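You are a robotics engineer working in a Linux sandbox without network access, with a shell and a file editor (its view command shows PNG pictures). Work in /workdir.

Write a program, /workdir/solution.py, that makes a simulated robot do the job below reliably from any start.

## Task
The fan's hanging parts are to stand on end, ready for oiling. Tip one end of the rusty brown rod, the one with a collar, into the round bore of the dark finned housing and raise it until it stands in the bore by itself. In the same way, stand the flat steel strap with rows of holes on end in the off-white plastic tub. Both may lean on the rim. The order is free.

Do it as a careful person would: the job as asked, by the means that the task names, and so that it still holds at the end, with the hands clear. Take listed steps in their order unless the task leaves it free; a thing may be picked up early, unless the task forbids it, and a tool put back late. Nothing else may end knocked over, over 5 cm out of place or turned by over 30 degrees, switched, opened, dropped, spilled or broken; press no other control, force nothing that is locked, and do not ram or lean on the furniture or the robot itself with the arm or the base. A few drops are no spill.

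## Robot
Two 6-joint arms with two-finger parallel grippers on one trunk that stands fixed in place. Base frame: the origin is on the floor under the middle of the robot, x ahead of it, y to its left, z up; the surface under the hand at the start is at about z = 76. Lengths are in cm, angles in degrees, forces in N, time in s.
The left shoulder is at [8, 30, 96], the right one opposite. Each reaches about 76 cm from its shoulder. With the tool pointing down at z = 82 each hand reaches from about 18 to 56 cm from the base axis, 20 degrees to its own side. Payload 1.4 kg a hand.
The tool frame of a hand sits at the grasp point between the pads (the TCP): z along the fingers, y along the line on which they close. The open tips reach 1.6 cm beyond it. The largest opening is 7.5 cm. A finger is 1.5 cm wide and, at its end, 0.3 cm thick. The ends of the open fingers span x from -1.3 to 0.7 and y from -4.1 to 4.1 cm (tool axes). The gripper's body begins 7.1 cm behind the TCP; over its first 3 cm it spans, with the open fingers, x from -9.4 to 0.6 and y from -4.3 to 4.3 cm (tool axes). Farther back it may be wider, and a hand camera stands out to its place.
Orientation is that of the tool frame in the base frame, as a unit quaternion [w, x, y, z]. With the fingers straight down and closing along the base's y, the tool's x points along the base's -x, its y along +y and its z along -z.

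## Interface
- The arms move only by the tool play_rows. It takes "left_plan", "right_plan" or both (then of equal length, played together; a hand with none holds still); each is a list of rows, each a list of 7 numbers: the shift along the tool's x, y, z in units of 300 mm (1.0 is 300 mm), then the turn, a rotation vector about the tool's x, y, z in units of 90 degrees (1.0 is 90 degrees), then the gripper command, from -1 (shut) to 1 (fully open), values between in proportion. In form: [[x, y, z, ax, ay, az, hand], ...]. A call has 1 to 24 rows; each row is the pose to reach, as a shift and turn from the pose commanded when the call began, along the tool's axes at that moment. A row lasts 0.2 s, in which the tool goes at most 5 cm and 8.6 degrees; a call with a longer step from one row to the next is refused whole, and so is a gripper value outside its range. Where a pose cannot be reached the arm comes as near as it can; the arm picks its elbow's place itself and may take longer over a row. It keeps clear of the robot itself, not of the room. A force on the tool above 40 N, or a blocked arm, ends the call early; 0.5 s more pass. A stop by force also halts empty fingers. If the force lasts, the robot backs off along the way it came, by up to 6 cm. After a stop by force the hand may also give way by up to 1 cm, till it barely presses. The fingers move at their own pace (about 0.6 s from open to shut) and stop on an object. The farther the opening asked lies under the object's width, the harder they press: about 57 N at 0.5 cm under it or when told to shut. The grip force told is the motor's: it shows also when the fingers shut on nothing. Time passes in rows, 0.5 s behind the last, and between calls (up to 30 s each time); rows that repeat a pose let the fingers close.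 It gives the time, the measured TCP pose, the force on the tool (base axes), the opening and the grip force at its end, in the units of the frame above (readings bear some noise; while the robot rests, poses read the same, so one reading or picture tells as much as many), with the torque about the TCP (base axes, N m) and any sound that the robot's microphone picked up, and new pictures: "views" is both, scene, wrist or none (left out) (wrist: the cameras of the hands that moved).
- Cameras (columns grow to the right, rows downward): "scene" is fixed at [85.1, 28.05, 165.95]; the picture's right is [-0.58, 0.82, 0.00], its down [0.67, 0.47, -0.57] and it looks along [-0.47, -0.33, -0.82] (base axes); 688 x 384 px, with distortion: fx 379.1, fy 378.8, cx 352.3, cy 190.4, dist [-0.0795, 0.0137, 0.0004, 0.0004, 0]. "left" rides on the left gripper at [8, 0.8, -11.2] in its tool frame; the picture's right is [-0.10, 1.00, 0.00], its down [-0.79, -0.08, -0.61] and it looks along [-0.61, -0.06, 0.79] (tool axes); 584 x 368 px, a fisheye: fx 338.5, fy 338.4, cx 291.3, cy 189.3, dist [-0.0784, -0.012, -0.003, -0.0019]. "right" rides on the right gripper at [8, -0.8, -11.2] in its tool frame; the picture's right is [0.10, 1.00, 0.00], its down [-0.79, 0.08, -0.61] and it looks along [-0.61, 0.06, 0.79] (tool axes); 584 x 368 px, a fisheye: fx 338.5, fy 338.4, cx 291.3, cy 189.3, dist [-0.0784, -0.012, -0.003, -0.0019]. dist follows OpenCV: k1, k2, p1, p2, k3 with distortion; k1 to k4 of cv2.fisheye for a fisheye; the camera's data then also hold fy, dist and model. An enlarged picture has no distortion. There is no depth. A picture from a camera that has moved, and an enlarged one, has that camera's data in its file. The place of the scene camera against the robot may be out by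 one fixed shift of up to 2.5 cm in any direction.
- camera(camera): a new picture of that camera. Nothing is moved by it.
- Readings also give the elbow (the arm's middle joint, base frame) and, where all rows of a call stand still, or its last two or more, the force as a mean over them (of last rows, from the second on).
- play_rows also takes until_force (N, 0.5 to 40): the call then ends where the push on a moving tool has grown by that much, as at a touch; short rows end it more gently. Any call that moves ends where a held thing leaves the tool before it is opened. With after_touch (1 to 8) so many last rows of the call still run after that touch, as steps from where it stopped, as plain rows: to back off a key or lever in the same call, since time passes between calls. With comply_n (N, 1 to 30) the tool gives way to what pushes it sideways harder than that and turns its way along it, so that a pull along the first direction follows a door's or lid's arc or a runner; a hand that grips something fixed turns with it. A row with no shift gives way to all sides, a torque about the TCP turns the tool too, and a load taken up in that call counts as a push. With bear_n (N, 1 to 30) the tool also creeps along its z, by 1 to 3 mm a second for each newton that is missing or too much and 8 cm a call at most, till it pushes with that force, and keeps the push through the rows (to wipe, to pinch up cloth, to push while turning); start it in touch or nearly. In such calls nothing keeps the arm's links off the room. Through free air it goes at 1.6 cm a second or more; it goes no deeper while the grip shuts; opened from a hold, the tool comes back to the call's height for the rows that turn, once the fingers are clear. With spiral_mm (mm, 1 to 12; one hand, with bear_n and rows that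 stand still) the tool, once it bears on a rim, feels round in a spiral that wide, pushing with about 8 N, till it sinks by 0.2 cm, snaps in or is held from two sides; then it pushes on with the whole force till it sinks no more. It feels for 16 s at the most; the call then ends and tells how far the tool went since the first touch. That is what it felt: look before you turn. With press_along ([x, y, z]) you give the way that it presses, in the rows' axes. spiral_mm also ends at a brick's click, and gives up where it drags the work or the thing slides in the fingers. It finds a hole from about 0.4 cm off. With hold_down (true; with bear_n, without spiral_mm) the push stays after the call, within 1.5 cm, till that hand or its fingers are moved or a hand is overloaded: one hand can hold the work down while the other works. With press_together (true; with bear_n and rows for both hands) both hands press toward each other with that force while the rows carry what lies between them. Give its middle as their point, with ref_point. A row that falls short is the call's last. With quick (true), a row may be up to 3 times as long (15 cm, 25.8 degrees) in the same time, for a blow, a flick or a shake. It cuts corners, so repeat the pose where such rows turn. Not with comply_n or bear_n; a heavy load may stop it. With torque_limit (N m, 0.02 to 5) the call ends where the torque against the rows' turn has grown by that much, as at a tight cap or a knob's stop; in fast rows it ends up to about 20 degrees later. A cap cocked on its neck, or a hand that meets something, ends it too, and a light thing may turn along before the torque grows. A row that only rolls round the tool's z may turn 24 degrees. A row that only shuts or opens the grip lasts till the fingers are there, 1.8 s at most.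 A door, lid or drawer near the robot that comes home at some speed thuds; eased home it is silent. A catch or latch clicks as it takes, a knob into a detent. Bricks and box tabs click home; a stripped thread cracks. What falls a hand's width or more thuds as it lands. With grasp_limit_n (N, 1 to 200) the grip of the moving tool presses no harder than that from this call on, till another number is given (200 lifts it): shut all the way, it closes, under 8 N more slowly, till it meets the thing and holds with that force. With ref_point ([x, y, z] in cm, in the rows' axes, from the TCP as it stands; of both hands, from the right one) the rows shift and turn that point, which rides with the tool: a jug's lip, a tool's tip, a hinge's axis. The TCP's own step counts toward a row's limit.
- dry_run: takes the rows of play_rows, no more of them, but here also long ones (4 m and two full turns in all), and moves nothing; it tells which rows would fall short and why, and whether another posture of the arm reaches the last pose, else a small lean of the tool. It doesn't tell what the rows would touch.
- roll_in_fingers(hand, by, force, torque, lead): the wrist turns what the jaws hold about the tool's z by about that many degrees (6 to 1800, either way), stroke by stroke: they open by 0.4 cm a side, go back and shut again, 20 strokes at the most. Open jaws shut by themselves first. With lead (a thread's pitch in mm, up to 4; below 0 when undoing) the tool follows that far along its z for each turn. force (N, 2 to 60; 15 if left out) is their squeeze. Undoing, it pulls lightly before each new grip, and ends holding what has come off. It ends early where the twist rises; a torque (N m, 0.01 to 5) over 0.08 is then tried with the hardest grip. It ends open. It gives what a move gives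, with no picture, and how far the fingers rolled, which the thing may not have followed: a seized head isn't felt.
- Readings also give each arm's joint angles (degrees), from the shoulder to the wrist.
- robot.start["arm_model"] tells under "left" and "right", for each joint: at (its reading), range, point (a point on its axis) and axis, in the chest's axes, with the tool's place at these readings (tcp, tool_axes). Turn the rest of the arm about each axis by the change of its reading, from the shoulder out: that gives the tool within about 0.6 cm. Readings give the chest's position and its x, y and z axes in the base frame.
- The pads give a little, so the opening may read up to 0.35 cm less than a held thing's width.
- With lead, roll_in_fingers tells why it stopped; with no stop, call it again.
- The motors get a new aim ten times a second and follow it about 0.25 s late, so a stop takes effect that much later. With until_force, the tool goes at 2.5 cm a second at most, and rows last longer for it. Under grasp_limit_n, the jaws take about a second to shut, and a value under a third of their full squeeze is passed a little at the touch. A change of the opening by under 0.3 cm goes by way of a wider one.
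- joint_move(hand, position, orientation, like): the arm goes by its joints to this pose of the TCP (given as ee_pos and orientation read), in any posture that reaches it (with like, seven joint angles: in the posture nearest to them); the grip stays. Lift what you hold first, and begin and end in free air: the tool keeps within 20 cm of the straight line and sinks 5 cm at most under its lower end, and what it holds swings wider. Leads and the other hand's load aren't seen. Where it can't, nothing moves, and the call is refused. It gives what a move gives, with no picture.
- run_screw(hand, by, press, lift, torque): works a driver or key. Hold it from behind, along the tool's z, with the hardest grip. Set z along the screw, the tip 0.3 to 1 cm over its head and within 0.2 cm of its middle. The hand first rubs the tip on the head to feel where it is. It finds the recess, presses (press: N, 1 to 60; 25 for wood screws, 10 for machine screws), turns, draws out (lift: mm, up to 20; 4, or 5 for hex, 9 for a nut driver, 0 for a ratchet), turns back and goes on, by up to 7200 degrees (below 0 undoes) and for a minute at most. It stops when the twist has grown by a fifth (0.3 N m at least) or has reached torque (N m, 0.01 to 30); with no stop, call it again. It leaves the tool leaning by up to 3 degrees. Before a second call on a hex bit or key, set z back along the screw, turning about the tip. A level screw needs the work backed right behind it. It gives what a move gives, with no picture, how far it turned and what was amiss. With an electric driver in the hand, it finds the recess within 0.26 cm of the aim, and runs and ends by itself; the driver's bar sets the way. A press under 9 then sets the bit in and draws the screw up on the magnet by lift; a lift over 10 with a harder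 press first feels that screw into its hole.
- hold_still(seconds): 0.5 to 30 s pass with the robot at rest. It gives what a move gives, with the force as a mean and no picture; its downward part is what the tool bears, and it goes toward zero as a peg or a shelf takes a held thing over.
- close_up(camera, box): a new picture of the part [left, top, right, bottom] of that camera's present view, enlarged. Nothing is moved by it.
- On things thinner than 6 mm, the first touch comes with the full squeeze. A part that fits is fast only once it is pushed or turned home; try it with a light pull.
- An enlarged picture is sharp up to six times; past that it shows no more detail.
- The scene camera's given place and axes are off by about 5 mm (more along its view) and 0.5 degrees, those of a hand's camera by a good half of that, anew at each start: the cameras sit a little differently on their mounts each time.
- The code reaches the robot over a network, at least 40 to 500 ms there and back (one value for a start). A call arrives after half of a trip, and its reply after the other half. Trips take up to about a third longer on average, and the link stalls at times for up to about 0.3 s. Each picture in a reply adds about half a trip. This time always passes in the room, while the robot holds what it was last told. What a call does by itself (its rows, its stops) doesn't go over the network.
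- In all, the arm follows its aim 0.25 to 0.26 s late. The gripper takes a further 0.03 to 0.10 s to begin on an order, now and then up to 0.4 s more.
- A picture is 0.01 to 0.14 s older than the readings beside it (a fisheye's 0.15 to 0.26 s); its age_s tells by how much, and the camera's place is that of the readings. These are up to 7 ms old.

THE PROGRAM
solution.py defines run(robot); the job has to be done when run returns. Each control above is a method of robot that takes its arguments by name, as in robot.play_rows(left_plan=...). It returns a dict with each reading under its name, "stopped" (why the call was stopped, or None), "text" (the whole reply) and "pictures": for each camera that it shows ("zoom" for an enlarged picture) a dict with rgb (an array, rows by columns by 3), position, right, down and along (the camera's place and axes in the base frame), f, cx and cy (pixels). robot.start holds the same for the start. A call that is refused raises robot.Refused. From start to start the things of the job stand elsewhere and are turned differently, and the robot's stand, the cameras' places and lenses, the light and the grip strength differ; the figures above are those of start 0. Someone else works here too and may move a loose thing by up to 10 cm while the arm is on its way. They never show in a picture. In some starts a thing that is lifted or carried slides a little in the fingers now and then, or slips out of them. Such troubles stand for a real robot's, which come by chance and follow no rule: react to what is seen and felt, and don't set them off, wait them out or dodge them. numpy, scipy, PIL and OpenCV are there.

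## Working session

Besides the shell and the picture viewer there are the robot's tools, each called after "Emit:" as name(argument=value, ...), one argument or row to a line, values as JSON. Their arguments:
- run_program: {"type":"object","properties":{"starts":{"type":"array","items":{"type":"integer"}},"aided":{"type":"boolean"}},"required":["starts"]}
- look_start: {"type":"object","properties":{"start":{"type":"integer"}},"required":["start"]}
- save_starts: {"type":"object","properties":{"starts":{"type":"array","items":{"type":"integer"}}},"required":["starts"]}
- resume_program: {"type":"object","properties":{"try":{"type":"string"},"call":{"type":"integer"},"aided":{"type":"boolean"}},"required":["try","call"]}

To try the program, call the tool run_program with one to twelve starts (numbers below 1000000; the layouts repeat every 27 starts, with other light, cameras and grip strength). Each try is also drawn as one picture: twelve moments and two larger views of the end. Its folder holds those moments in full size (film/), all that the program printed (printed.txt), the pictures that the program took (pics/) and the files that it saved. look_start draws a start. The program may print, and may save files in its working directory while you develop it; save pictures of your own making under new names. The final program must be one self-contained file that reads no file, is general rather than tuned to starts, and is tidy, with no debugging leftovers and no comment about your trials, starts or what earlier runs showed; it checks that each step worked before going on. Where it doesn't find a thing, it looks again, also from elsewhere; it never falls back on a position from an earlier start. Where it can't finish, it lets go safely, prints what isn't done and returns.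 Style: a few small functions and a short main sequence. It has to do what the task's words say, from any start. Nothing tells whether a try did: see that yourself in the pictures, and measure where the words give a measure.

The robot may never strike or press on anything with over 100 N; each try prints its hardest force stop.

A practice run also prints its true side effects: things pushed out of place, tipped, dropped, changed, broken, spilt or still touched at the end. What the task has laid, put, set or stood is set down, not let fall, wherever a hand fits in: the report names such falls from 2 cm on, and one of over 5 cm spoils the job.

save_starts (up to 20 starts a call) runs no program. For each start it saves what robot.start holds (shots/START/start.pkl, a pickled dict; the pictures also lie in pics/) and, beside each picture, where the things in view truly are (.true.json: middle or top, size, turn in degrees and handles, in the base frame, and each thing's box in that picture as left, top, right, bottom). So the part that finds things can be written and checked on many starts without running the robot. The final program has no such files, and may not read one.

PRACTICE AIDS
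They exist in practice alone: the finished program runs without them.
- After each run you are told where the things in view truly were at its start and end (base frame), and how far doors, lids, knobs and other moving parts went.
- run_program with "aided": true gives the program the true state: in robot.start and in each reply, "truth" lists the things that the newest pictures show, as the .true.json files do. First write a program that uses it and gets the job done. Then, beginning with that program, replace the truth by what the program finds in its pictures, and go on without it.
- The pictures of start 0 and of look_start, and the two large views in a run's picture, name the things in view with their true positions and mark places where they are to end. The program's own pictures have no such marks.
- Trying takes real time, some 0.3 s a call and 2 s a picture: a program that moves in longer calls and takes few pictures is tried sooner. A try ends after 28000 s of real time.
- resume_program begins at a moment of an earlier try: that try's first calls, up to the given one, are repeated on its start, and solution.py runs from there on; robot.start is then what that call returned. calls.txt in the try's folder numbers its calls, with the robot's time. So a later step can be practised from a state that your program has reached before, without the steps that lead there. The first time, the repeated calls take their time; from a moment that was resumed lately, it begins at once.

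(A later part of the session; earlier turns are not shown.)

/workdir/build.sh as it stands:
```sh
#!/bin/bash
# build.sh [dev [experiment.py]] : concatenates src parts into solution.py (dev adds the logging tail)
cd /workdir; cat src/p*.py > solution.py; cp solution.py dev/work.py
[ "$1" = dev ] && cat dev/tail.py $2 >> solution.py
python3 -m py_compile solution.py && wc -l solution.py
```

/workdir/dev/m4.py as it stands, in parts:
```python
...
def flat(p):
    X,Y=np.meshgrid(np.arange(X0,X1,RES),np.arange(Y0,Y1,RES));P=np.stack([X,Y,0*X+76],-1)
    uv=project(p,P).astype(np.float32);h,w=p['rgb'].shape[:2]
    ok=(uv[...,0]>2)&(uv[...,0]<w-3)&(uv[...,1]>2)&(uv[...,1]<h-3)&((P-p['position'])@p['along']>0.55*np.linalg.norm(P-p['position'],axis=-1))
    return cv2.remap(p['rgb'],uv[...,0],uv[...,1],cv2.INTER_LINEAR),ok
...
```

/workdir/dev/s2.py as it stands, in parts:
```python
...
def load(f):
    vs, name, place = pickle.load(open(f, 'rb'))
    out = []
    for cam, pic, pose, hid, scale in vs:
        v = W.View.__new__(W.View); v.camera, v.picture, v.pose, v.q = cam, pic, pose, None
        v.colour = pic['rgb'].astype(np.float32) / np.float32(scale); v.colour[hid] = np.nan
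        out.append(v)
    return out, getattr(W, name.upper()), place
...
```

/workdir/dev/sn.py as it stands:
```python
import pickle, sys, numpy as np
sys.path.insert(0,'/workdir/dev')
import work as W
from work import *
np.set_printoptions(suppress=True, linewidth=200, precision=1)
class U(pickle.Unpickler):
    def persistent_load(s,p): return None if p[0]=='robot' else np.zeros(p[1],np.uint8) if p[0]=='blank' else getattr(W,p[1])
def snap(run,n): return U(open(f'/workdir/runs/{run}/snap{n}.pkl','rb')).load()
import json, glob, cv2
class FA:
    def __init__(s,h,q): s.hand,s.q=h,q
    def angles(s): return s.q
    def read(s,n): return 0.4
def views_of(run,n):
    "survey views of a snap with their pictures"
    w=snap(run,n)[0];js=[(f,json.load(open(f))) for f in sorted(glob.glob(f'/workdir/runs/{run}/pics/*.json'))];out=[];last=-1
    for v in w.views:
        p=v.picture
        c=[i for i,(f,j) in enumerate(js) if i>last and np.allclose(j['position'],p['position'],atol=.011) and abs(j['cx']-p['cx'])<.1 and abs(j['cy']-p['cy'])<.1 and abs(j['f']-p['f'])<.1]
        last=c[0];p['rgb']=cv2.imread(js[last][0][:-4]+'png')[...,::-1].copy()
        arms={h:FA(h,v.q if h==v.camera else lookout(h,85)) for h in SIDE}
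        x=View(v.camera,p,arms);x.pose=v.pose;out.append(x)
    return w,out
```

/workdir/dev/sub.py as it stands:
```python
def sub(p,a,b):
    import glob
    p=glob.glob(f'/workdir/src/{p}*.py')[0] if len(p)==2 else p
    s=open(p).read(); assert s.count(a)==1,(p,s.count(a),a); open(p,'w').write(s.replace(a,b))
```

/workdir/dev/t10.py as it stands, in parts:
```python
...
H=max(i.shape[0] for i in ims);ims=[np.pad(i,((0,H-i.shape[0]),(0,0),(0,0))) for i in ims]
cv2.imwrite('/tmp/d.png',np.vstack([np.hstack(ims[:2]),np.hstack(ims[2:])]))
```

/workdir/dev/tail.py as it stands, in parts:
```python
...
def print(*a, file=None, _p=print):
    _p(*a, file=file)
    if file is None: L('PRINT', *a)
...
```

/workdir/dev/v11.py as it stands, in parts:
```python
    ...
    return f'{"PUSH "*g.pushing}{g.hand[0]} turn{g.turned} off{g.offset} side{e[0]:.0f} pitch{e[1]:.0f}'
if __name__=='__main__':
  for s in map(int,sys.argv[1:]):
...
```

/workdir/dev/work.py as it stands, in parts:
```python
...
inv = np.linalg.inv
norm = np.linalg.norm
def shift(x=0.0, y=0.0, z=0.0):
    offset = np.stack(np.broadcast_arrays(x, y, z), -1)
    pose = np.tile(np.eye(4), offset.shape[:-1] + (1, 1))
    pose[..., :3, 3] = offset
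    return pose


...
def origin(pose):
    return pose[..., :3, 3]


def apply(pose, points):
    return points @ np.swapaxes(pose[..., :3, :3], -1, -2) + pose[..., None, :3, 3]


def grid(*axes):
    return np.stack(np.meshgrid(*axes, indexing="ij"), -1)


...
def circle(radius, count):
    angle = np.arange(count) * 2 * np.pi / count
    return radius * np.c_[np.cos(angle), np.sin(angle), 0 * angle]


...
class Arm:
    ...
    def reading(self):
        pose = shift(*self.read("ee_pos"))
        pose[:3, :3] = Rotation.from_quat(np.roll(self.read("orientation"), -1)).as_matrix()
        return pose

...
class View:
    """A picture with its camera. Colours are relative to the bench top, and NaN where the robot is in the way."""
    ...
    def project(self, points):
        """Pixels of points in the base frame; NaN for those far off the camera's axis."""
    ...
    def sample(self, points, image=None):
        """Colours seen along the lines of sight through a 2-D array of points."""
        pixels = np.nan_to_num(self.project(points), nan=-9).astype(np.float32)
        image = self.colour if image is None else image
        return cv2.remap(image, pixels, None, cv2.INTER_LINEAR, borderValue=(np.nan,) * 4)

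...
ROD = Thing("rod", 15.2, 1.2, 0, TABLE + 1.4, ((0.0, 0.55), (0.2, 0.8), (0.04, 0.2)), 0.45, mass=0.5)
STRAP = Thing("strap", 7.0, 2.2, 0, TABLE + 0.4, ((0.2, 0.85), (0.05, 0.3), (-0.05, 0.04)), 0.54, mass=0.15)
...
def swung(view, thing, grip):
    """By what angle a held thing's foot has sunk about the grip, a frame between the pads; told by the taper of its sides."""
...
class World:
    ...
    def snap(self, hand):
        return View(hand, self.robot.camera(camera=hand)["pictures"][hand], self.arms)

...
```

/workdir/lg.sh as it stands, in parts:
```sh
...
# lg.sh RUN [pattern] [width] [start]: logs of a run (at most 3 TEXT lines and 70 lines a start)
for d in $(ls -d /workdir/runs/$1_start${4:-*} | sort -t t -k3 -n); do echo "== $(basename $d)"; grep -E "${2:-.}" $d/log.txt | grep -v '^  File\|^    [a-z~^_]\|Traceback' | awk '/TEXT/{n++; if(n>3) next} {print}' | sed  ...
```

```bash
cd /workdir; grep -E 'PLAN|PRINT|STOPPED|TEXT|sink|look strap|  strap|slid|HOVER|grip|lifted' runs/046_start104/log.txt | sed -E 's/^ *([0-9]+) +[0-9]+s +/\1 /; s/  +/ /g; s/\[ /[/g' | cut -c1-190 | head -80
```

```text
40 strap [10.3 48.2 76.4] hd 63 tilt -0 TRUE [9.1 48.7 76.2] yaw 154.0 tilt 0 z [76.0, 76.4]
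40 PLAN strap take 11.7 PUSH l turn180 off5.7 side-20 pitch3 SLIDE -> [22.4 41.2 76.4] hd 63 tilt -0 (6s)
43 look strap 0.70 moved 0.1 [10.3 48.3 76.4] hd 63 tilt -0 matches 173 TRUE [9.1 48.7 76.2] yaw 154.0 tilt 0 z [76.0, 76.4]
46 look strap 0.65 moved 0.1 [10.2 48.4 76.4] hd 63 tilt -0 matches 115 TRUE [9.1 48.7 76.2] yaw 154.0 tilt 0 z [76.0, 76.4]
55 sink -> 0.2 l w 0.32 g 0 F [4.6 -1.4 17.8] lag [0.1 1.1 1.9] 
69 slid 2.2/1.3/6 2.2/1.3/8 2.2/1.3/8 2.2/1.3/7 2.2/1.3/8 2.2/1.3/7 2.2/1.3/7 2.2/1.3/9 9.2/-0.5/3 [22.4 41.2 76.4] hd 63 tilt -0 TRUE [19.2 45.5 76.2] yaw 118.0 tilt 0 z [76.0, 76.4]
69 PLAN strap take 0.0 l turn180 off3.5 side-0 pitch12 SLIDE -> [25.3 41.1 76.4] hd 72 tilt -0 (12s)
72 look strap 0.67 moved 8.7 [20.3 44.8 76.4] hd 27 tilt -0 matches 243 TRUE [19.2 45.5 76.2] yaw 118.0 tilt 0 z [76.0, 76.4]
72 PLAN strap take 0.3 l turn180 off0 side-0 pitch12 SLIDE -> [26.6 44.9 76.4] hd 30 tilt -0 (14s)
76 look strap 0.65 moved 0.2 [20.3 44.9 76.4] hd 26 tilt -0 matches 329 TRUE [19.2 45.5 76.2] yaw 118.0 tilt 0 z [76.0, 76.4]
80 look strap 0.64 moved 0.2 [20.3 44.8 76.4] hd 27 tilt -0 matches 254 TRUE [19.2 45.5 76.2] yaw 118.0 tilt 0 z [76.0, 76.4]
90 sink -> 0.0 l w 6.97 g 0 F [2.6 -1. 18.7] lag [0.8 0.4 1.9] 
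92 grip l w 4.34 g 60 F [1.9 -1.3 12.6] lag [0.5 0.3 1.2]
101 slid 1.9/1.0/12 1.9/1.5/15 1.9/1.9/19 1.9/0.9/11 2.0/0.6/6 2.1/0.5/5 2.2/0.4/5 2.2/0.3/4 9.8/-0.2/2 [26.6 44.9 76.4] hd 30 tilt -0 TRUE [25.6 45.7 76.2] yaw 120.0 tilt 0 z [76.0, 76.4]
101 PLAN strap take 0.0 l turn180 off4.7 side-0 pitch0 STAND (5s)
104 look strap 0.66 moved 0.0 [26.6 44.9 76.4] hd 30 tilt -0 matches 350 TRUE [25.6 45.7 76.2] yaw 120.0 tilt 0 z [76.0, 76.4]
108 look strap 0.73 moved 0.1 [26.6 44.9 76.4] hd 30 tilt -0 matches 277 TRUE [25.6 45.7 76.2] yaw 120.0 tilt 0 z [76.0, 76.4]
116 sink -> 0.1 l w 7.02 g 0 F [-3.4 -3.5 11.8] lag [-0.1 -0. 1.8] 
118 grip l w 4.31 g 60 F [-0.8 -1.5 12.4] lag [-0. 0. 1.8]
119 STOPPED play_rows stopped in row 6 (left hand): the held thing left the tool; the comman [(0.0, 42.9), (0.38, 0.1)] []
120 PRINT stopped in row 6 (left hand): the held thing left the tool; the commanded pose is now the measured one
157 strap [26.8 45.4 76.4] hd 32 tilt -0 TRUE [25.8 46.1 76.2] yaw 123.0 tilt 0 z [76.0, 76.4]
157 PLAN rod take 0.5 l turn0 off-1.5 side18 pitch-10 RELAY -> [25.8 14.1 77.4] hd 107 tilt -0 (9s)
174 sink -> 0.8 l w 5.33 g 0 F [3.2 1.1 13.8] lag [1.2 0.1 1.7] 
176 grip l w 2.19 g 60 F [3.5 -0.8 8.4] lag [0.7 -0.1 1. ]
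180 lifted l w 2.19 g 60 F [0. 0.8 -7.2] lag [0.3 0. -1. ] q4 -1.9/-1.8 | load [22.2 10.7 94.7] hd 87 tilt 54 TRUE [22.3 11.6 93.2] yaw -93.0 tilt 3 z [91.1, 95.4]
183 before sink l w 2.19 g 60 F [4.9 -2.6 -2.5] lag [0.6 0. -0.8] q4 -1.6/-1.4 | load [25.5 14.8 97.8] hd 107 tilt 55 TRUE [25.3 15.8 96.4] yaw -72.0 tilt 4 z [94.4, 98.4]
199 sink -> 0.2 l w 2.19 g 60 F [-0.4 2.5 16. ] lag [0.9 -0.3 1.7] q4 3.1/-1.4 | load [25.7 14.6 78.8] hd 107 tilt 55 TRUE [25.5 15.8 77.5] yaw -72.0 tilt 4 z [75.4, 79.5]
203 PLAN rod take 0.0 l turn0 off3 side-0 pitch12 STAND (5s)
219 sink -> -0.1 l w 5.38 g 0 F [3.3 -4.2 12.6] lag [0.5 -0.8 1.9] 
221 grip l w 2.27 g 60 F [2.2 -4.2 12.5] lag [0.3 -0.8 1.9]
222 PRINT the left hand does not hold the rod
223 STOPPED play_rows stopped in row 1 (left hand): the held thing left the tool; the comman [(0.0, 46.1), (0.38, 0.1)] []
224 PRINT stopped in row 1 (left hand): the held thing left the tool; the commanded pose is now the measured one
261 strap [27. 45.3 76.4] hd 32 tilt -0 TRUE [25.8 46.1 76.2] yaw 123.0 tilt 0 z [76.0, 76.4]
261 PLAN strap take 0.0 l turn180 off4.7 side-0 pitch0 STAND (3s)
267 look strap 0.65 moved 0.2 [26.8 45.2 76.4] hd 32 tilt -0 matches 230 TRUE [25.8 46.1 76.2] yaw 123.0 tilt 0 z [76.0, 76.4]
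271 look strap 0.75 moved 0.2 [26.9 45.2 76.4] hd 33 tilt -0 matches 230 TRUE [25.8 46.1 76.2] yaw 123.0 tilt 0 z [76.0, 76.4]
281 sink -> 0.0 l w 7.01 g 0 F [-3.2 -1.8 14.1] lag [0.2 0.1 2. ] 
283 grip l w 4.33 g 60 F [-1.9 -1.3 11.8] lag [0.3 0.2 1.7]
284 STOPPED play_rows stopped in row 6 (left hand): the held thing left the tool; the comman [(0.01, 45.3), (0.38, 0.1)] []
285 PRINT stopped in row 6 (left hand): the held thing left the tool; the commanded pose is now the measured one
322 strap [26.3 44.8 76.4] hd 33 tilt -0 TRUE [25.3 45.6 76.2] yaw 124.0 tilt 0 z [76.0, 76.4]
322 PLAN rod take 0.0 l turn0 off1 side-0 pitch12 STAND (6s)
340 sink -> 0.1 l w 5.40 g 0 F [3.7 -3.3 13.3] lag [0.7 -0.8 2. ] 
342 grip l w 2.21 g 60 F [0.7 -3.4 13.7] lag [0.4 -0.8 1.8]
345 STOPPED play_rows stopped in row 1 (left hand): the held thing left the tool; the comman [(0.0, 46.0), (0.38, 0.2)] []
346 PRINT stopped in row 1 (left hand): the held thing left the tool; the commanded pose is now the measured one
383 strap [26.4 44.9 76.4] hd 33 tilt -0 TRUE [25.3 45.6 76.2] yaw 124.0 tilt 0 z [76.0, 76.4]
383 PLAN strap take 0.0 l turn180 off4.7 side-0 pitch0 STAND (5s)
387 look strap 0.65 moved 0.2 [26.3 44.8 76.4] hd 33 tilt -0 matches 271 TRUE [25.3 45.6 76.2] yaw 124.0 tilt 0 z [76.0, 76.4]
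390 look strap 0.74 moved 0.1 [26.4 44.8 76.4] hd 33 tilt -0 matches 260 TRUE [25.3 45.6 76.2] yaw 124.0 tilt 0 z [76.0, 76.4]
398 sink -> 0.1 l w 6.97 g 0 F [1. 3.1 11.5] lag [0.2 0.5 1.7] 
400 grip l w 4.33 g 60 F [-0.3 0.7 11.3] lag [0.3 0.5 1.7]
404 lifted l w 4.33 g 60 F [-1.1 0.1 -3.7] lag [0. 0. -0.9] q4 -1.4/-0.8 | load [26.5 44.5 91.9] hd -147 tilt -1 TRUE [25.3 45.2 91.6] yaw 124.0 tilt 1 z [91.2, 91.9]
408 HOVER face165 lean180 tilt10/10 cost 0.8 l w 4.31 g 60 F [-1.4 0.6 0.1] lag [-0.4 0.1 -1.3] q4 3.0/1.7
410 before sink l w 4.31 g 60 F [-1.3 1. 0.6] lag [-0.3 0.3 -1.1] q4 3.1/1.7 | load [56.9 7. 96.8] hd 166 tilt 80 TRUE [57.5 8.5 96. ] yaw 77.0 tilt 85 z [89.0, 103.0]
425 sink -> 0.9 l w 4.31 g 60 F [-0.8 0.1 0.2] lag [0.7 -0.4 2. ] q4 -2.6/1.7 | load [59.7 6. 84.2] hd 168 tilt 81 TRUE [60.5 7.6 83.4] yaw 77.0 tilt 86 z [76.4, 90.4]
434 PLAN rod take 0.0 l turn0 off1 side-0 pitch12 STAND (5s)
451 sink -> -0.0 l w 5.39 g 0 F [-1.1 1. 14.3] lag [0.5 -0.7 2. ] 
453 grip l w 2.24 g 60 F [0.7 -3.2 12.9] lag [0.4 -0.6 1.7]
457 lifted l w 2.22 g 60 F [-0.7 -1.6 -9.3] lag [0.5 -0.7 -1.6] q4 -3.8/-2.6 | load [26.7 13.6 92. ] hd 111 tilt 0 TRUE [26.3 14.2 91.8] yaw -68.0 tilt 23 z [89.5, 94.1]
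466 HOVER face-164 lean0 tilt9/9 cost 1.4 l w 2.22 g 60 F [-0.6 -0.6 -0.3] lag [-0.4 0. -4.6] q4 7.3/6.0
468 before sink l w 2.22 g 60 F [-2.6 -0.7 -5.7] lag [-0.4 0. -4.8] q4 6.8/6.0 | load [52.4 53.6 109.4] hd 16 tilt 81 TRUE [50.8 54.9 108.6] yaw -167.0 tilt 97 z [93.2, 123.9]
486 sink -> 0.7 l w 2.22 g 60 F [-0.5 0. 3.8] lag [0.6 0.2 1.8] q4 -1.9/6.0 | load [50.9 53.2 91.8] hd 17 tilt 80 TRUE [49.6 54.2 91.2] yaw -163.0 tilt 98 z [75.9, 106.6]
497 PRINT Done: the strap in the tub.
497 PRINT Done: the rod in the housing.
```

```bash
cd /workdir; cp -r src dev/src_v6; python3 - <<'E'
import re,glob
for f in sorted(glob.glob('runs/0[34]*_start*/log.txt')):
    if int(f[5:8])<32: continue
    out=[]
    for l in open(f):
        m=re.search(r'^ *(\d+) .*swung rod (\S+)',l)
        if m: out.append(f'{m[2]}'+(f'@{m[1]}' if abs(float(m[2]))>9 else ''))
        m=re.search(r'(lifted|before sink) . w 2.*hd \S+ tilt (\S+) TRUE.* z \[(.*?), (.*?)\]',l)
        if m: out.append(f'[{m[1][0]} {m[2]}/dz{float(m[4])-float(m[3]):.0f}]')
    if any('@' in o for o in out): print(f.split('/')[1],*out)
E
ls runs/046_start104/held*
```

```text
035_start13 24.9@165 32.5@277 -2.4 -2.6 -2.6 [l 15/dz13]
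041_start21 12.3@124 18.8@126 3.3 [l 42/dz23] [l 42/dz23] [b 35/dz21] -1.5 [l 2/dz5] -6.6 [b 68/dz30]
041_start23 -7.3 -14.4@133 [l -1/dz4] [b 0/dz4] -2.5 [l 1/dz4] -2.1 [b 81/dz31]
041_start25 0.5 [l -2/dz4] 14.2@209 -13.7@216 4.2 [b 68/dz30]
042_start45 1.8 [l 1/dz6] 9.5@162 -1.0 [b 81/dz31]
044_start102 8.2 11.6@116 [l 14/dz10] 1.8 -0.9 [b 69/dz30]
046_start104 40.2@178 14.6@180 [l 54/dz4] [b 55/dz4] 11.4@344 -3.3 -3.5 [l 0/dz5] -3.8 [b 81/dz31]
runs/046_start104/held178.pkl
runs/046_start104/held180.pkl
runs/046_start104/held344.pkl
runs/046_start104/held402.pkl
runs/046_start104/held404.pkl
runs/046_start104/held408.pkl
runs/046_start104/held455.pkl
runs/046_start104/held457.pkl
runs/046_start104/held466.pkl
```

```bash
cd /workdir/dev; cat > t11.py <<'E'
from sn import *
def show(run,n):
    pic,pose,name,grip=pickle.load(open(f'/workdir/runs/{run}/held{n}.pkl','rb'))
    V=View.__new__(View);V.picture,V.pose=pic,pose;th=ROD if name=='rod' else STRAP
    im=np.uint8(255*(pic['rgb'][...,::-1]/255)**0.6).copy()
    for s in (1,-1):
        for p in V.project(apply(grip,origin(shift(np.linspace(1.5,6,6),s*th.half_width)))): cv2.circle(im,tuple(p.astype(int).tolist()),1,(0,255,0),-1)
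    cv2.putText(im,f'{run} {n} {swung(V,th,grip):.0f}',(60,25),0,.6,(0,255,255),2)
    return im[:,60:-60]
if __name__=='__main__':
    L=[('046_start104',178),('046_start104',180),('046_start104',344),('041_start25',209),('041_start25',216),('041_start23',133)]
    ims=[show(*x) for x in L]
    cv2.imwrite('/tmp/d.png',np.vstack([np.hstack(ims[:3]),np.hstack(ims[3:])]))
E
python3 t11.py
```

```text
(no output)
```

View /tmp/d.png

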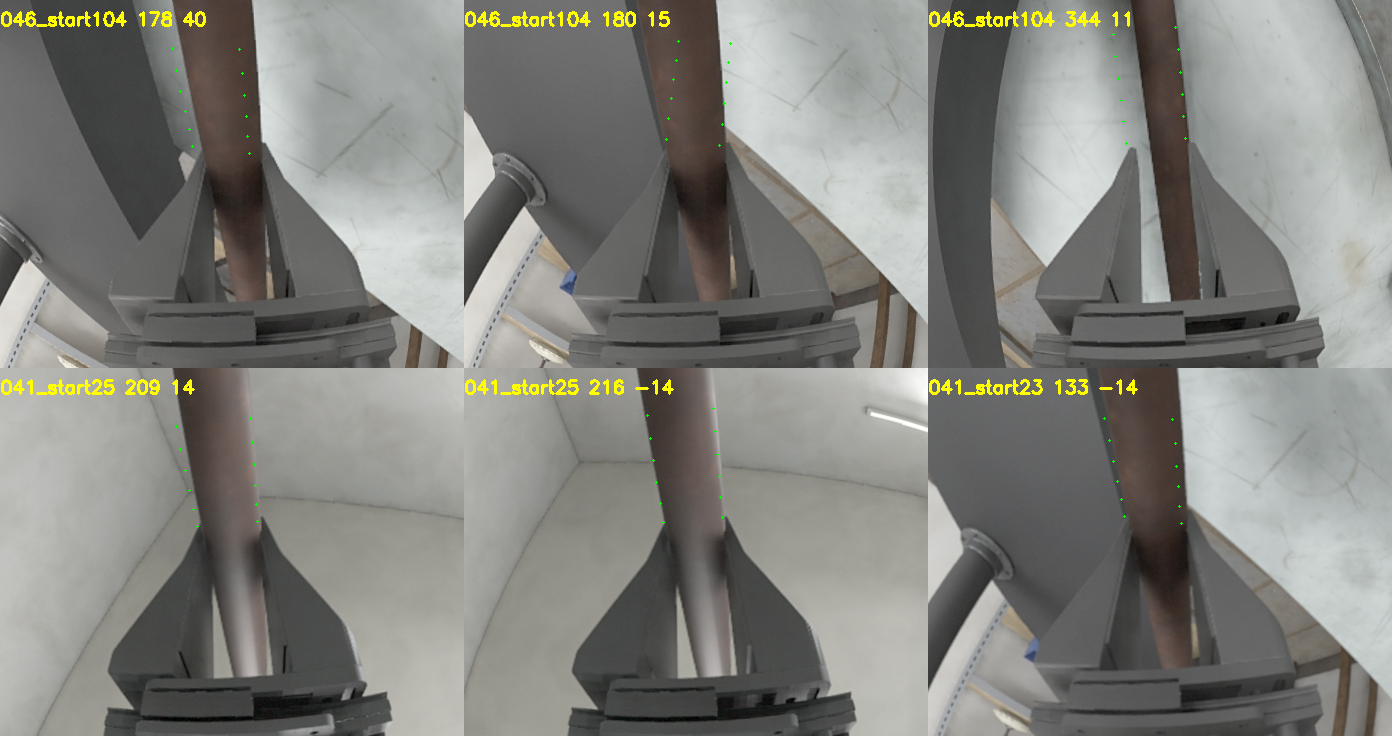

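```bash
cd /workdir/dev; cat > t12.py <<'E'
from sn import *
import re,os
def sw(view, thing, grip, mode):
    rgb=np.log(view.picture["rgb"].astype(np.float32)+10)
    grey=np.log(view.picture["rgb"].mean(-1, dtype=np.float32) + 10)
    if mode==0: ch=grey[...,None]
    elif mode==1: ch=rgb/3**.5
    else: ch=np.dstack([grey,mode*(rgb[...,0]-rgb[...,1])])
    ch=cv2.GaussianBlur(ch,(1,5) if mode<2 else (1,9),0).reshape(*grey.shape,-1)
    step=norm(np.roll(ch,1,1)-np.roll(ch,-1,1),axis=-1)
    step /= step + 0.08
    along, widths = np.linspace(1.5, 6, 24), 0
    lines = grid(*[np.arange(0.55, 1.3, 0.007) * thing.half_width] * 2).reshape(-1, 2)
    for side in (1, -1):
        outermost = step - (np.roll(step, 3 * side, 1) + np.roll(step, 5 * side, 1)) / 2
        points = apply(grip, origin(shift(along, side * np.linspace(*lines.T, len(along), axis=1))))
        widths = widths + lines[np.nansum(view.sample(points, outermost), 1).argmax()]
    eye = origin(inv(grip) @ view.pose)
    near, far = eye + (origin(shift(along[[0, -1]])) - eye) * 2 * thing.half_width / widths[:, None]
    x, _, z = far - (near + (0, 0, -0.4)) / 2
    return np.degrees(np.arctan2(-z, x))
R={'rod':[],'strap':[]}
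for f in sorted(glob.glob('/workdir/runs/0[34]*/held*.pkl')):
    try: pic,pose,name,grip=pickle.load(open(f,'rb'))
    except Exception: continue
    V=View.__new__(View);V.picture,V.pose=pic,pose;th=ROD if name=='rod' else STRAP
    side=abs(pose[:3,0]@grip[:3,2])>0.2
    r=[sw(V,th,grip,m) for m in (0,1,2,4)]
    if not side: R[name].append(r)
    if max(map(abs,r))>8: print(f.split('/')[3],os.path.basename(f),name,'SIDE'*side,np.array(r))
for k,v in R.items():
    v=np.array(v);print(k,len(v),np.median(v,0),1.48*np.median(np.abs(v-np.median(v,0)),0),(np.abs(v)>8).sum(0))
E
OMP_NUM_THREADS=1 python3 t12.py
```

```text
Traceback (most recent call last):
  File "/workdir/dev/t12.py", line 30, in <module>
    if max(map(abs,r))>8: print(f.split('/')[3],os.path.basename(f),name,'SIDE'*side,np.array(r))
                                                                         ~~~~~~^~~~~
TypeError: can't multiply sequence by non-int of type 'numpy.bool'
```

```bash
cd /workdir/dev; sed -i "s/side=abs(pose\[:3,0\]@grip\[:3,2\])>0.2/side=bool(abs(pose[:3,0]@grip[:3,2])>0.2)/" t12.py; OMP_NUM_THREADS=1 python3 t12.py
```

```text
032_start4 held237.pkl strap  [8.4 1.9 1.6 1.9]
034_start12 held180.pkl rod SIDE [-3.6 -3.3 -5.2 28.1]
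034_start12 held182.pkl rod SIDE [-7.3 -7.1 -7.7 -8.2]
034_start12 held233.pkl rod  [8.1 4.8 6.1 5.8]
034_start12 held68.pkl strap  [8.3 8.3 5.3 5.3]
035_start13 held165.pkl rod  [24.9 24.9 24.9 24.6]
035_start13 held233.pkl strap  [4.7 4.7 4.1 9.4]
035_start13 held277.pkl rod  [32.5 32.5 32.7 33. ]
039_start20 held214.pkl rod  [2.8 2.5 9.1 2.6]
041_start21 held124.pkl rod  [12.3 12.3  9.8  9.8]
041_start21 held126.pkl rod  [18.8 18.5 17.7 17.7]
041_start23 held133.pkl rod SIDE [-14.4 -13.9 -13.9 -14. ]
041_start25 held209.pkl rod  [14.2 15.7  4.2  2.6]
041_start25 held216.pkl rod  [-13.7 -12.8 -10.9 -10.9]
042_start18 held161.pkl rod  [7.3 7.3 8.1 8.4]
042_start18 held176.pkl rod  [1.  1.  8.2 7.6]
042_start45 held162.pkl rod  [ 9.5  9.5  8.9 10. ]
042_start47 held364.pkl strap  [9.  9.  9.6 9. ]
042_start47 held370.pkl strap  [-13.5 -13.5 -17.5  -4.1]
042_start47 held373.pkl strap  [11.5 10.9 10.  10.6]
044_start102 held114.pkl rod  [8.2 8.2 8.7 7.6]
044_start102 held116.pkl rod  [11.6 11.   9.9 10.4]
045_start104 held211.pkl rod SIDE [-0.8 -1.6 52.3  1.9]
045_start104 held213.pkl rod SIDE [  2.7   2.7 -16.8 -11.5]
046_start104 held178.pkl rod SIDE [40.2 39.8 25.9 26. ]
046_start104 held180.pkl rod SIDE [14.6 15.2 36.5 41.5]
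046_start104 held344.pkl rod  [11.4 11.4 14.6 14.6]
rod 108 [ 0.  -0.1 -0.3 -0.4] [3.1 3.2 3.6 3.2] [11 10 12  9]
strap 110 [-0.8 -0.9 -0.8 -0.8] [2.1 2.1 2.5 2.4] [5 4 3 3]
```

```bash
cd /workdir/dev; python3 - <<'E'
from sub import sub
sub('p6','''    load, known = arm.load, arm.load.swing
    swing = known + swung(world.snap(arm.hand), load.thing, arm.reading() @ inv(load.tool) @ shift(x=-load.offset))
    load.swing = swing if swing > 10 else 0
    return abs(load.swing - known)
''','''    load, known = arm.load, arm.load.swing
    if not load.aslant:
        swing = known + swung(world.snap(arm.hand), load.thing, arm.reading() @ inv(load.tool) @ shift(x=-load.offset))
        load.swing = swing * np.clip((swing - 4) / 10, 0, 1)    # small readings are mostly noise
    return abs(load.swing - known)
''')
sub('p5','''    @property
    def opening(self):''','''    @property
    def aslant(self):
        """Whether the hand leans to one side of the thing."""
        return abs(self.flat[2, 1]) > 0.1

    @property
    def opening(self):''')
E
cd ..; ./build.sh dev; cd dev; export OMP_NUM_THREADS=1; (python3 v11.py 0 1 2 3 4 5 6 7 8 9 10 11 12 13 > /tmp/a.txt 2>&1 &  python3 v11.py 14 15 16 17 18 19 20 21 22 23 24 25 26 > /tmp/b.txt 2>&1; wait); cat /tmp/a.txt /tmp/b.txt | sed -E 's/ side-?0//; s/turn/t/; s/ pitch/ p/; s/ sag\S+//; s/  +/ /g' | cut -c1-120
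```

```text
1486 solution.py
0 strap 1.0 l t0 off4.7 p22 STAND d75 face0 lean0 tilt24/10 take 0.8 spare6.8 room2.4/3.2 3s
0 rod 0.0 r t180 off7 side-18 p0 SLIDE [19. -6.] 78 -> [27. -5.] 80 7s
0 rod 0.5 l t0 off3 p0 STAND d76 face0 lean45 tilt22/9 take 0.0 spare4.7 room3.1/4.1 3s
1 strap 5.2 r t180 off4.7 p0 STAND d30 face50 lean180 tilt24/22 take 2.0 spare6.0 room1.8/2.7 14s
1 rod 0.0 r t180 off-1.5 p12 SLIDE [ 21. -13.] 11 -> [ 46. -19.] -44 6s
1 rod 0.3 r t0 off3 p12 STAND d57 face-10 lean90 tilt9/9 take 0.2 spare10.6 room3.2/4.1 5s
2 strap 1.1 l t0 off4.7 p22 STAND d78 face10 lean0 tilt24/10 take 0.6 spare3.9 room2.4/6.3 4s
2 rod 0.0 r t180 off1 p12 SLIDE [23. -8.] 49 -> [30. -7.] 61 11s
2 rod 0.6 l t0 off3 p0 STAND d77 face10 lean315 tilt22/9 take 0.0 spare4.0 room3.1/4.3 3s
3 strap 0.0 l t180 off3.5 p12 SLIDE [17. 49.] 26 -> [21. 53.] 15 8s
3 strap 0.8 l t180 off4.7 p12 STAND d49 face0 lean180 tilt10/10 take 0.1 spare12.5 room2.4/3.6 3s
3 rod 0.7 l t0 off3 p0 STAND d54 face-20 lean270 tilt9/9 take 0.0 spare6.0 room3.1/4.1 3s
4 strap 5.6 l t180 off4.7 p12 STAND d75 face0 lean0 tilt10/10 take 1.7 spare4.4 room0.9/0.8 11s
4 rod 0.0 r t180 off1 p0 RELAY [ 32. -25.] 111 -> [ 30. -25.] 76 11s
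4 rod 1.8 r t0 off1 p12 STAND d77 face20 lean0 tilt22/9 take 0.0 spare3.3 room1.8/2.4 4s
5 strap 0.8 l t180 off4.7 p0 STAND d65 face0 lean180 tilt10/10 take 0.0 spare7.9 room2.4/11.2 4s
5 rod 0.0 l t180 off1 p12 SLIDE [23. 9.] -38 -> [28. 18.] -87 8s
5 rod 1.3 l t0 off1 p12 STAND d73 face0 lean0 tilt9/9 take 0.0 spare3.2 room1.8/3.2 3s
6 strap 0.8 l t180 off4.7 p0 STAND d66 face0 lean180 tilt10/10 take 0.0 spare7.0 room2.4/9.3 3s
6 rod 1.3 l t0 off1 p12 STAND d73 face0 lean0 tilt9/9 take 0.0 spare3.2 room1.8/3.2 4s
7 strap 8.3 r t180 off3.5 p-10 STAND d33 face50 lean180 tilt24/22 take 2.9 spare5.3 room0.7/6.3 14s
7 rod 1.4 r t0 off1 p12 STAND d57 face-20 lean0 tilt9/9 take 0.0 spare5.8 room1.8/3.2 4s
8 strap 0.0 l t180 off0 p0 RELAY [43. 16.] 72 -> [40. 9.] -14 22s
8 strap 1.2 r t0 off4.7 p22 STAND d76 face20 lean0 tilt24/10 take 0.1 spare4.3 room2.4/9.0 4s
8 rod 0.0 r t180 off1 p-10 RELAY [ 54. -20.] 80 -> [37. 7.] 84 8s
8 rod 1.2 l t0 off1 p12 STAND d70 face0 lean0 tilt9/9 take 0.0 spare5.3 room1.8/3.2 4s
9 strap 5.5 r t180 off4.7 p-10 STAND d31 face50 lean180 tilt24/22 take 0.3 spare5.0 room1.8/2.2 3s
9 rod 0.0 l t180 off1 p0 RELAY [25. -7.] -93 -> [32. -8.] -130 9s
9 rod 1.3 r t0 off1 p12 STAND d58 face10 lean0 tilt9/9 take 0.1 spare5.4 room1.8/3.1 5s
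10 strap 5.5 r t180 off4.7 p0 STAND d29 face60 lean180 tilt24/22 take 0.0 spare5.6 room1.8/5.8 4s
10 rod 0.0 l t180 off1 p0 SLIDE [31. -9.] -158 -> [34. -9.] -149 14s
10 rod 0.7 r t0 off3 p0 STAND d54 face-20 lean270 tilt9/9 take 0.0 spare6.2 room3.1/4.1 5s
11 strap 0.8 l t180 off4.7 p0 STAND d49 face10 lean180 tilt10/10 take 0.0 spare6.6 room2.4/3.1 4s
11 rod 0.0 l t180 off3 p0 SLIDE [20. 15.] 46 -> [34. -1.] -55 6s
11 rod 0.0 r t180 off1 p0 RELAY [34. -1.] -55 -> [31. 5.] 98 13s
11 rod 1.5 l t0 off1 p12 STAND d53 face-20 lean0 tilt9/9 take 0.0 spare4.4 room1.8/3.2 4s
12 strap 0.8 l t180 off4.7 p0 STAND d66 face10 lean180 tilt10/10 take 0.0 spare6.2 room2.4/3.9 5s
12 rod 0.0 l t0 off-1.5 side18 p0 RELAY [21. -2.] 90 -> [26. 1.] 93 8s
12 rod 1.3 l t0 off1 p12 STAND d73 face0 lean0 tilt9/9 take 0.0 spare3.2 room1.8/3.2 4s
13 strap 0.0 r t180 off0 p0 RELAY [ 45. -17.] -22 -> [ 46. -13.] -82 15s
13 strap 1.3 r t180 off4.7 p30 STAND d22 face-60 lean180 tilt10/10 take 0.1 spare3.0 room2.6/4.6 4s
13 rod 0.3 r t0 off3 p12 STAND d56 face-10 lean90 tilt9/9 take 0.0 spare11.3 room3.2/4.1 4s
14 strap 3.2 l t180 off3.5 p0 STAND d58 face40 lean180 tilt10/10 take 0.2 spare9.3 room1.2/4.0 3s
14 rod 0.0 l t0 off-1.5 p12 SLIDE [24. 8.] 115 -> [27. 11.] 113 7s
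14 rod 0.3 l t0 off3 p12 STAND d54 face-10 lean90 tilt9/9 take 0.0 spare10.7 room3.2/4.1 4s
15 strap 0.0 l t180 off3.5 p12 SLIDE [18. 42.] -2 -> [19. 49.] -5 8s
15 strap 0.8 l t180 off4.7 p12 STAND d53 face0 lean180 tilt10/10 take 0.0 spare13.9 room2.4/3.0 4s
15 rod 0.8 l t0 off3 p0 STAND d53 face-20 lean270 tilt9/9 take 0.0 spare5.6 room3.1/4.1 4s
16 strap 0.8 l t180 off4.7 p12 STAND d64 face0 lean180 tilt10/10 take 0.0 spare6.1 room2.4/2.3 3s
16 rod 0.0 l t0 off-1.5 p-10 RELAY [28. 16.] 98 -> [32. 19.] 118 13s
16 rod 1.2 l t0 off1 p12 STAND d64 face0 lean0 tilt9/9 take 0.0 spare7.4 room1.8/3.2 3s
17 strap 1.1 l t180 off4.7 p0 STAND d68 face20 lean180 tilt10/10 take 0.0 spare3.3 room2.4/4.1 4s
17 rod 0.0 l t180 off3 p12 SLIDE [24. -4.] 55 -> [30. -5.] 63 13s
17 rod 0.4 l t0 off3 p0 STAND d72 face0 lean45 tilt9/9 take 0.1 spare4.1 room3.1/4.0 3s
18 strap 0.8 l t180 off4.7 p12 STAND d53 face0 lean180 tilt10/10 take 0.0 spare13.9 room2.4/5.9 4s
18 rod 0.0 PUSH l t180 off18.2 side-9 p0 SLIDE [18. 14.] 89 -> [21. 7.] 74 7s
18 rod 0.0 l t180 off5 p12 SLIDE [21. 7.] 74 -> [24. 32.] -92 8s
18 rod 0.3 l t0 off3 p12 STAND d54 face10 lean270 tilt9/9 take 1.1 spare10.8 room3.2/4.1 4s
19 strap 0.0 l t180 off0 p-20 RELAY [62. 31.] 41 -> [36. 21.] -62 5s
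19 strap 0.7 r t180 off4.7 p22 STAND d74 face0 lean0 tilt10/10 take 3.6 spare3.7 room2.4/14.0 3s
19 rod 0.0 l t180 off1 p0 RELAY [36. 6.] -31 -> [39. 11.] -105 10s
19 rod 1.2 l t0 off1 p12 STAND d72 face0 lean0 tilt9/9 take 0.0 spare3.7 room1.8/3.2 3s
20 strap 0.0 r t180 off0 p-20 RELAY [ 57. -13.] -19 -> [ 55. -14.] -44 8s
20 strap 1.1 r t0 off4.7 p12 STAND d32 face-30 lean180 tilt10/10 take 0.1 spare4.8 room2.4/2.9 3s
20 rod 0.0 r t180 off5 p12 SLIDE [ 17. -19.] -31 -> [ 32. -13.] 50 5s
20 rod 0.0 r t180 off1 p0 RELAY [ 32. -13.] 50 -> [41. -9.] -40 13s
20 rod 1.3 r t0 off1 p12 STAND d58 face10 lean0 tilt9/9 take 0.0 spare5.5 room1.8/2.7 5s
21 strap 0.8 l t180 off4.7 p0 STAND d61 face10 lean180 tilt10/10 take 4.6 spare11.1 room2.4/3.0 5s
21 rod 1.6 l t0 off5 p24 STAND d72 face0 lean0 tilt22/9 take 5.1 spare6.6 room5.7/5.8 15s
22 strap 0.0 PUSH l t180 off4 p0 SLIDE [25. 42.] 48 -> [25. 47.] 48 11s
22 strap 0.8 l t180 off4.7 p0 STAND d47 face10 lean180 tilt10/10 take 0.2 spare5.7 room2.4/3.0 5s
22 rod 0.3 l t0 off3 p12 STAND d52 face-10 lean90 tilt9/9 take 0.1 spare10.3 room3.2/4.1 5s
23 strap 0.0 PUSH l t0 off2 side7 p-19 SLIDE [18. 50.] 63 -> [28. 41.] 63 8s
23 strap 0.8 l t180 off4.7 p0 STAND d55 face10 lean180 tilt10/10 take 0.0 spare8.6 room2.4/3.0 5s
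23 rod 0.0 l t0 off-1.5 side18 p-10 RELAY [22. 11.] 86 -> [26. 14.] 102 8s
23 rod 1.4 l t0 off1 p12 STAND d54 face-10 lean0 tilt9/9 take 0.0 spare4.2 room1.8/3.2 5s
24 strap 0.0 PUSH l t180 off5.7 side13 p-15 SLIDE [56. 13.] 47 -> [56. 18.] 47 8s
24 strap 0.0 l t180 off0 p-10 RELAY [56. 18.] 47 -> [30. 10.] -52 9s
24 strap 1.0 r t180 off4.7 p22 STAND d78 face0 lean0 tilt24/10 take 1.0 spare4.8 room2.4/9.4 3s
24 rod 0.0 r t180 off1 p-10 RELAY [46. -7.] 79 -> [37. 7.] 84 12s
24 rod 1.3 l t0 off1 p12 STAND d73 face0 lean0 tilt9/9 take 0.0 spare3.2 room1.8/3.2 4s
25 strap 1.3 l t180 off4.7 p0 STAND d66 face-10 lean180 tilt10/10 take 1.4 spare6.6 room2.4/1.6 5s
25 rod 0.0 r t180 off1 p0 RELAY [ 32. -10.] 95 -> [30. -4.] 68 11s
25 rod 0.5 l t0 off3 p0 STAND d74 face0 lean315 tilt22/9 take 0.0 spare6.5 room3.1/4.1 3s
26 strap 1.7 r t180 off4.7 p0 STAND d34 face40 lean180 tilt10/10 take 0.0 spare4.7 room2.4/3.5 4s
26 rod 0.0 r t0 off3 p0 SLIDE [ 26. -13.] -128 -> [ 50. -13.] -71 10s
26 rod 0.6 r t0 off3 p0 STAND d54 face-20 lean270 tilt9/9 take 0.0 spare6.2 room3.1/4.1 4s
```

```bash
cd /workdir; ls; wc -l src/*; cat build.sh
```

```text
__pycache__
build.sh
dev
lg.sh
mk.py
pics
runs
shots
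solution.py
src
start0
tab.py
  294 src/p1_robot.py
  152 src/p2_view.py
  178 src/p3_find.py
  131 src/p4_world.py
  299 src/p5_plan.py
  329 src/p6_job.py
 1383 total
#!/bin/bash
# build.sh [dev [experiment.py]] : concatenates src parts into solution.py (dev adds the logging tail)
cd /workdir; cat src/p*.py > solution.py; cp solution.py dev/work.py
[ "$1" = dev ] && cat dev/tail.py $2 >> solution.py
python3 -m py_compile solution.py && wc -l solution.py
```

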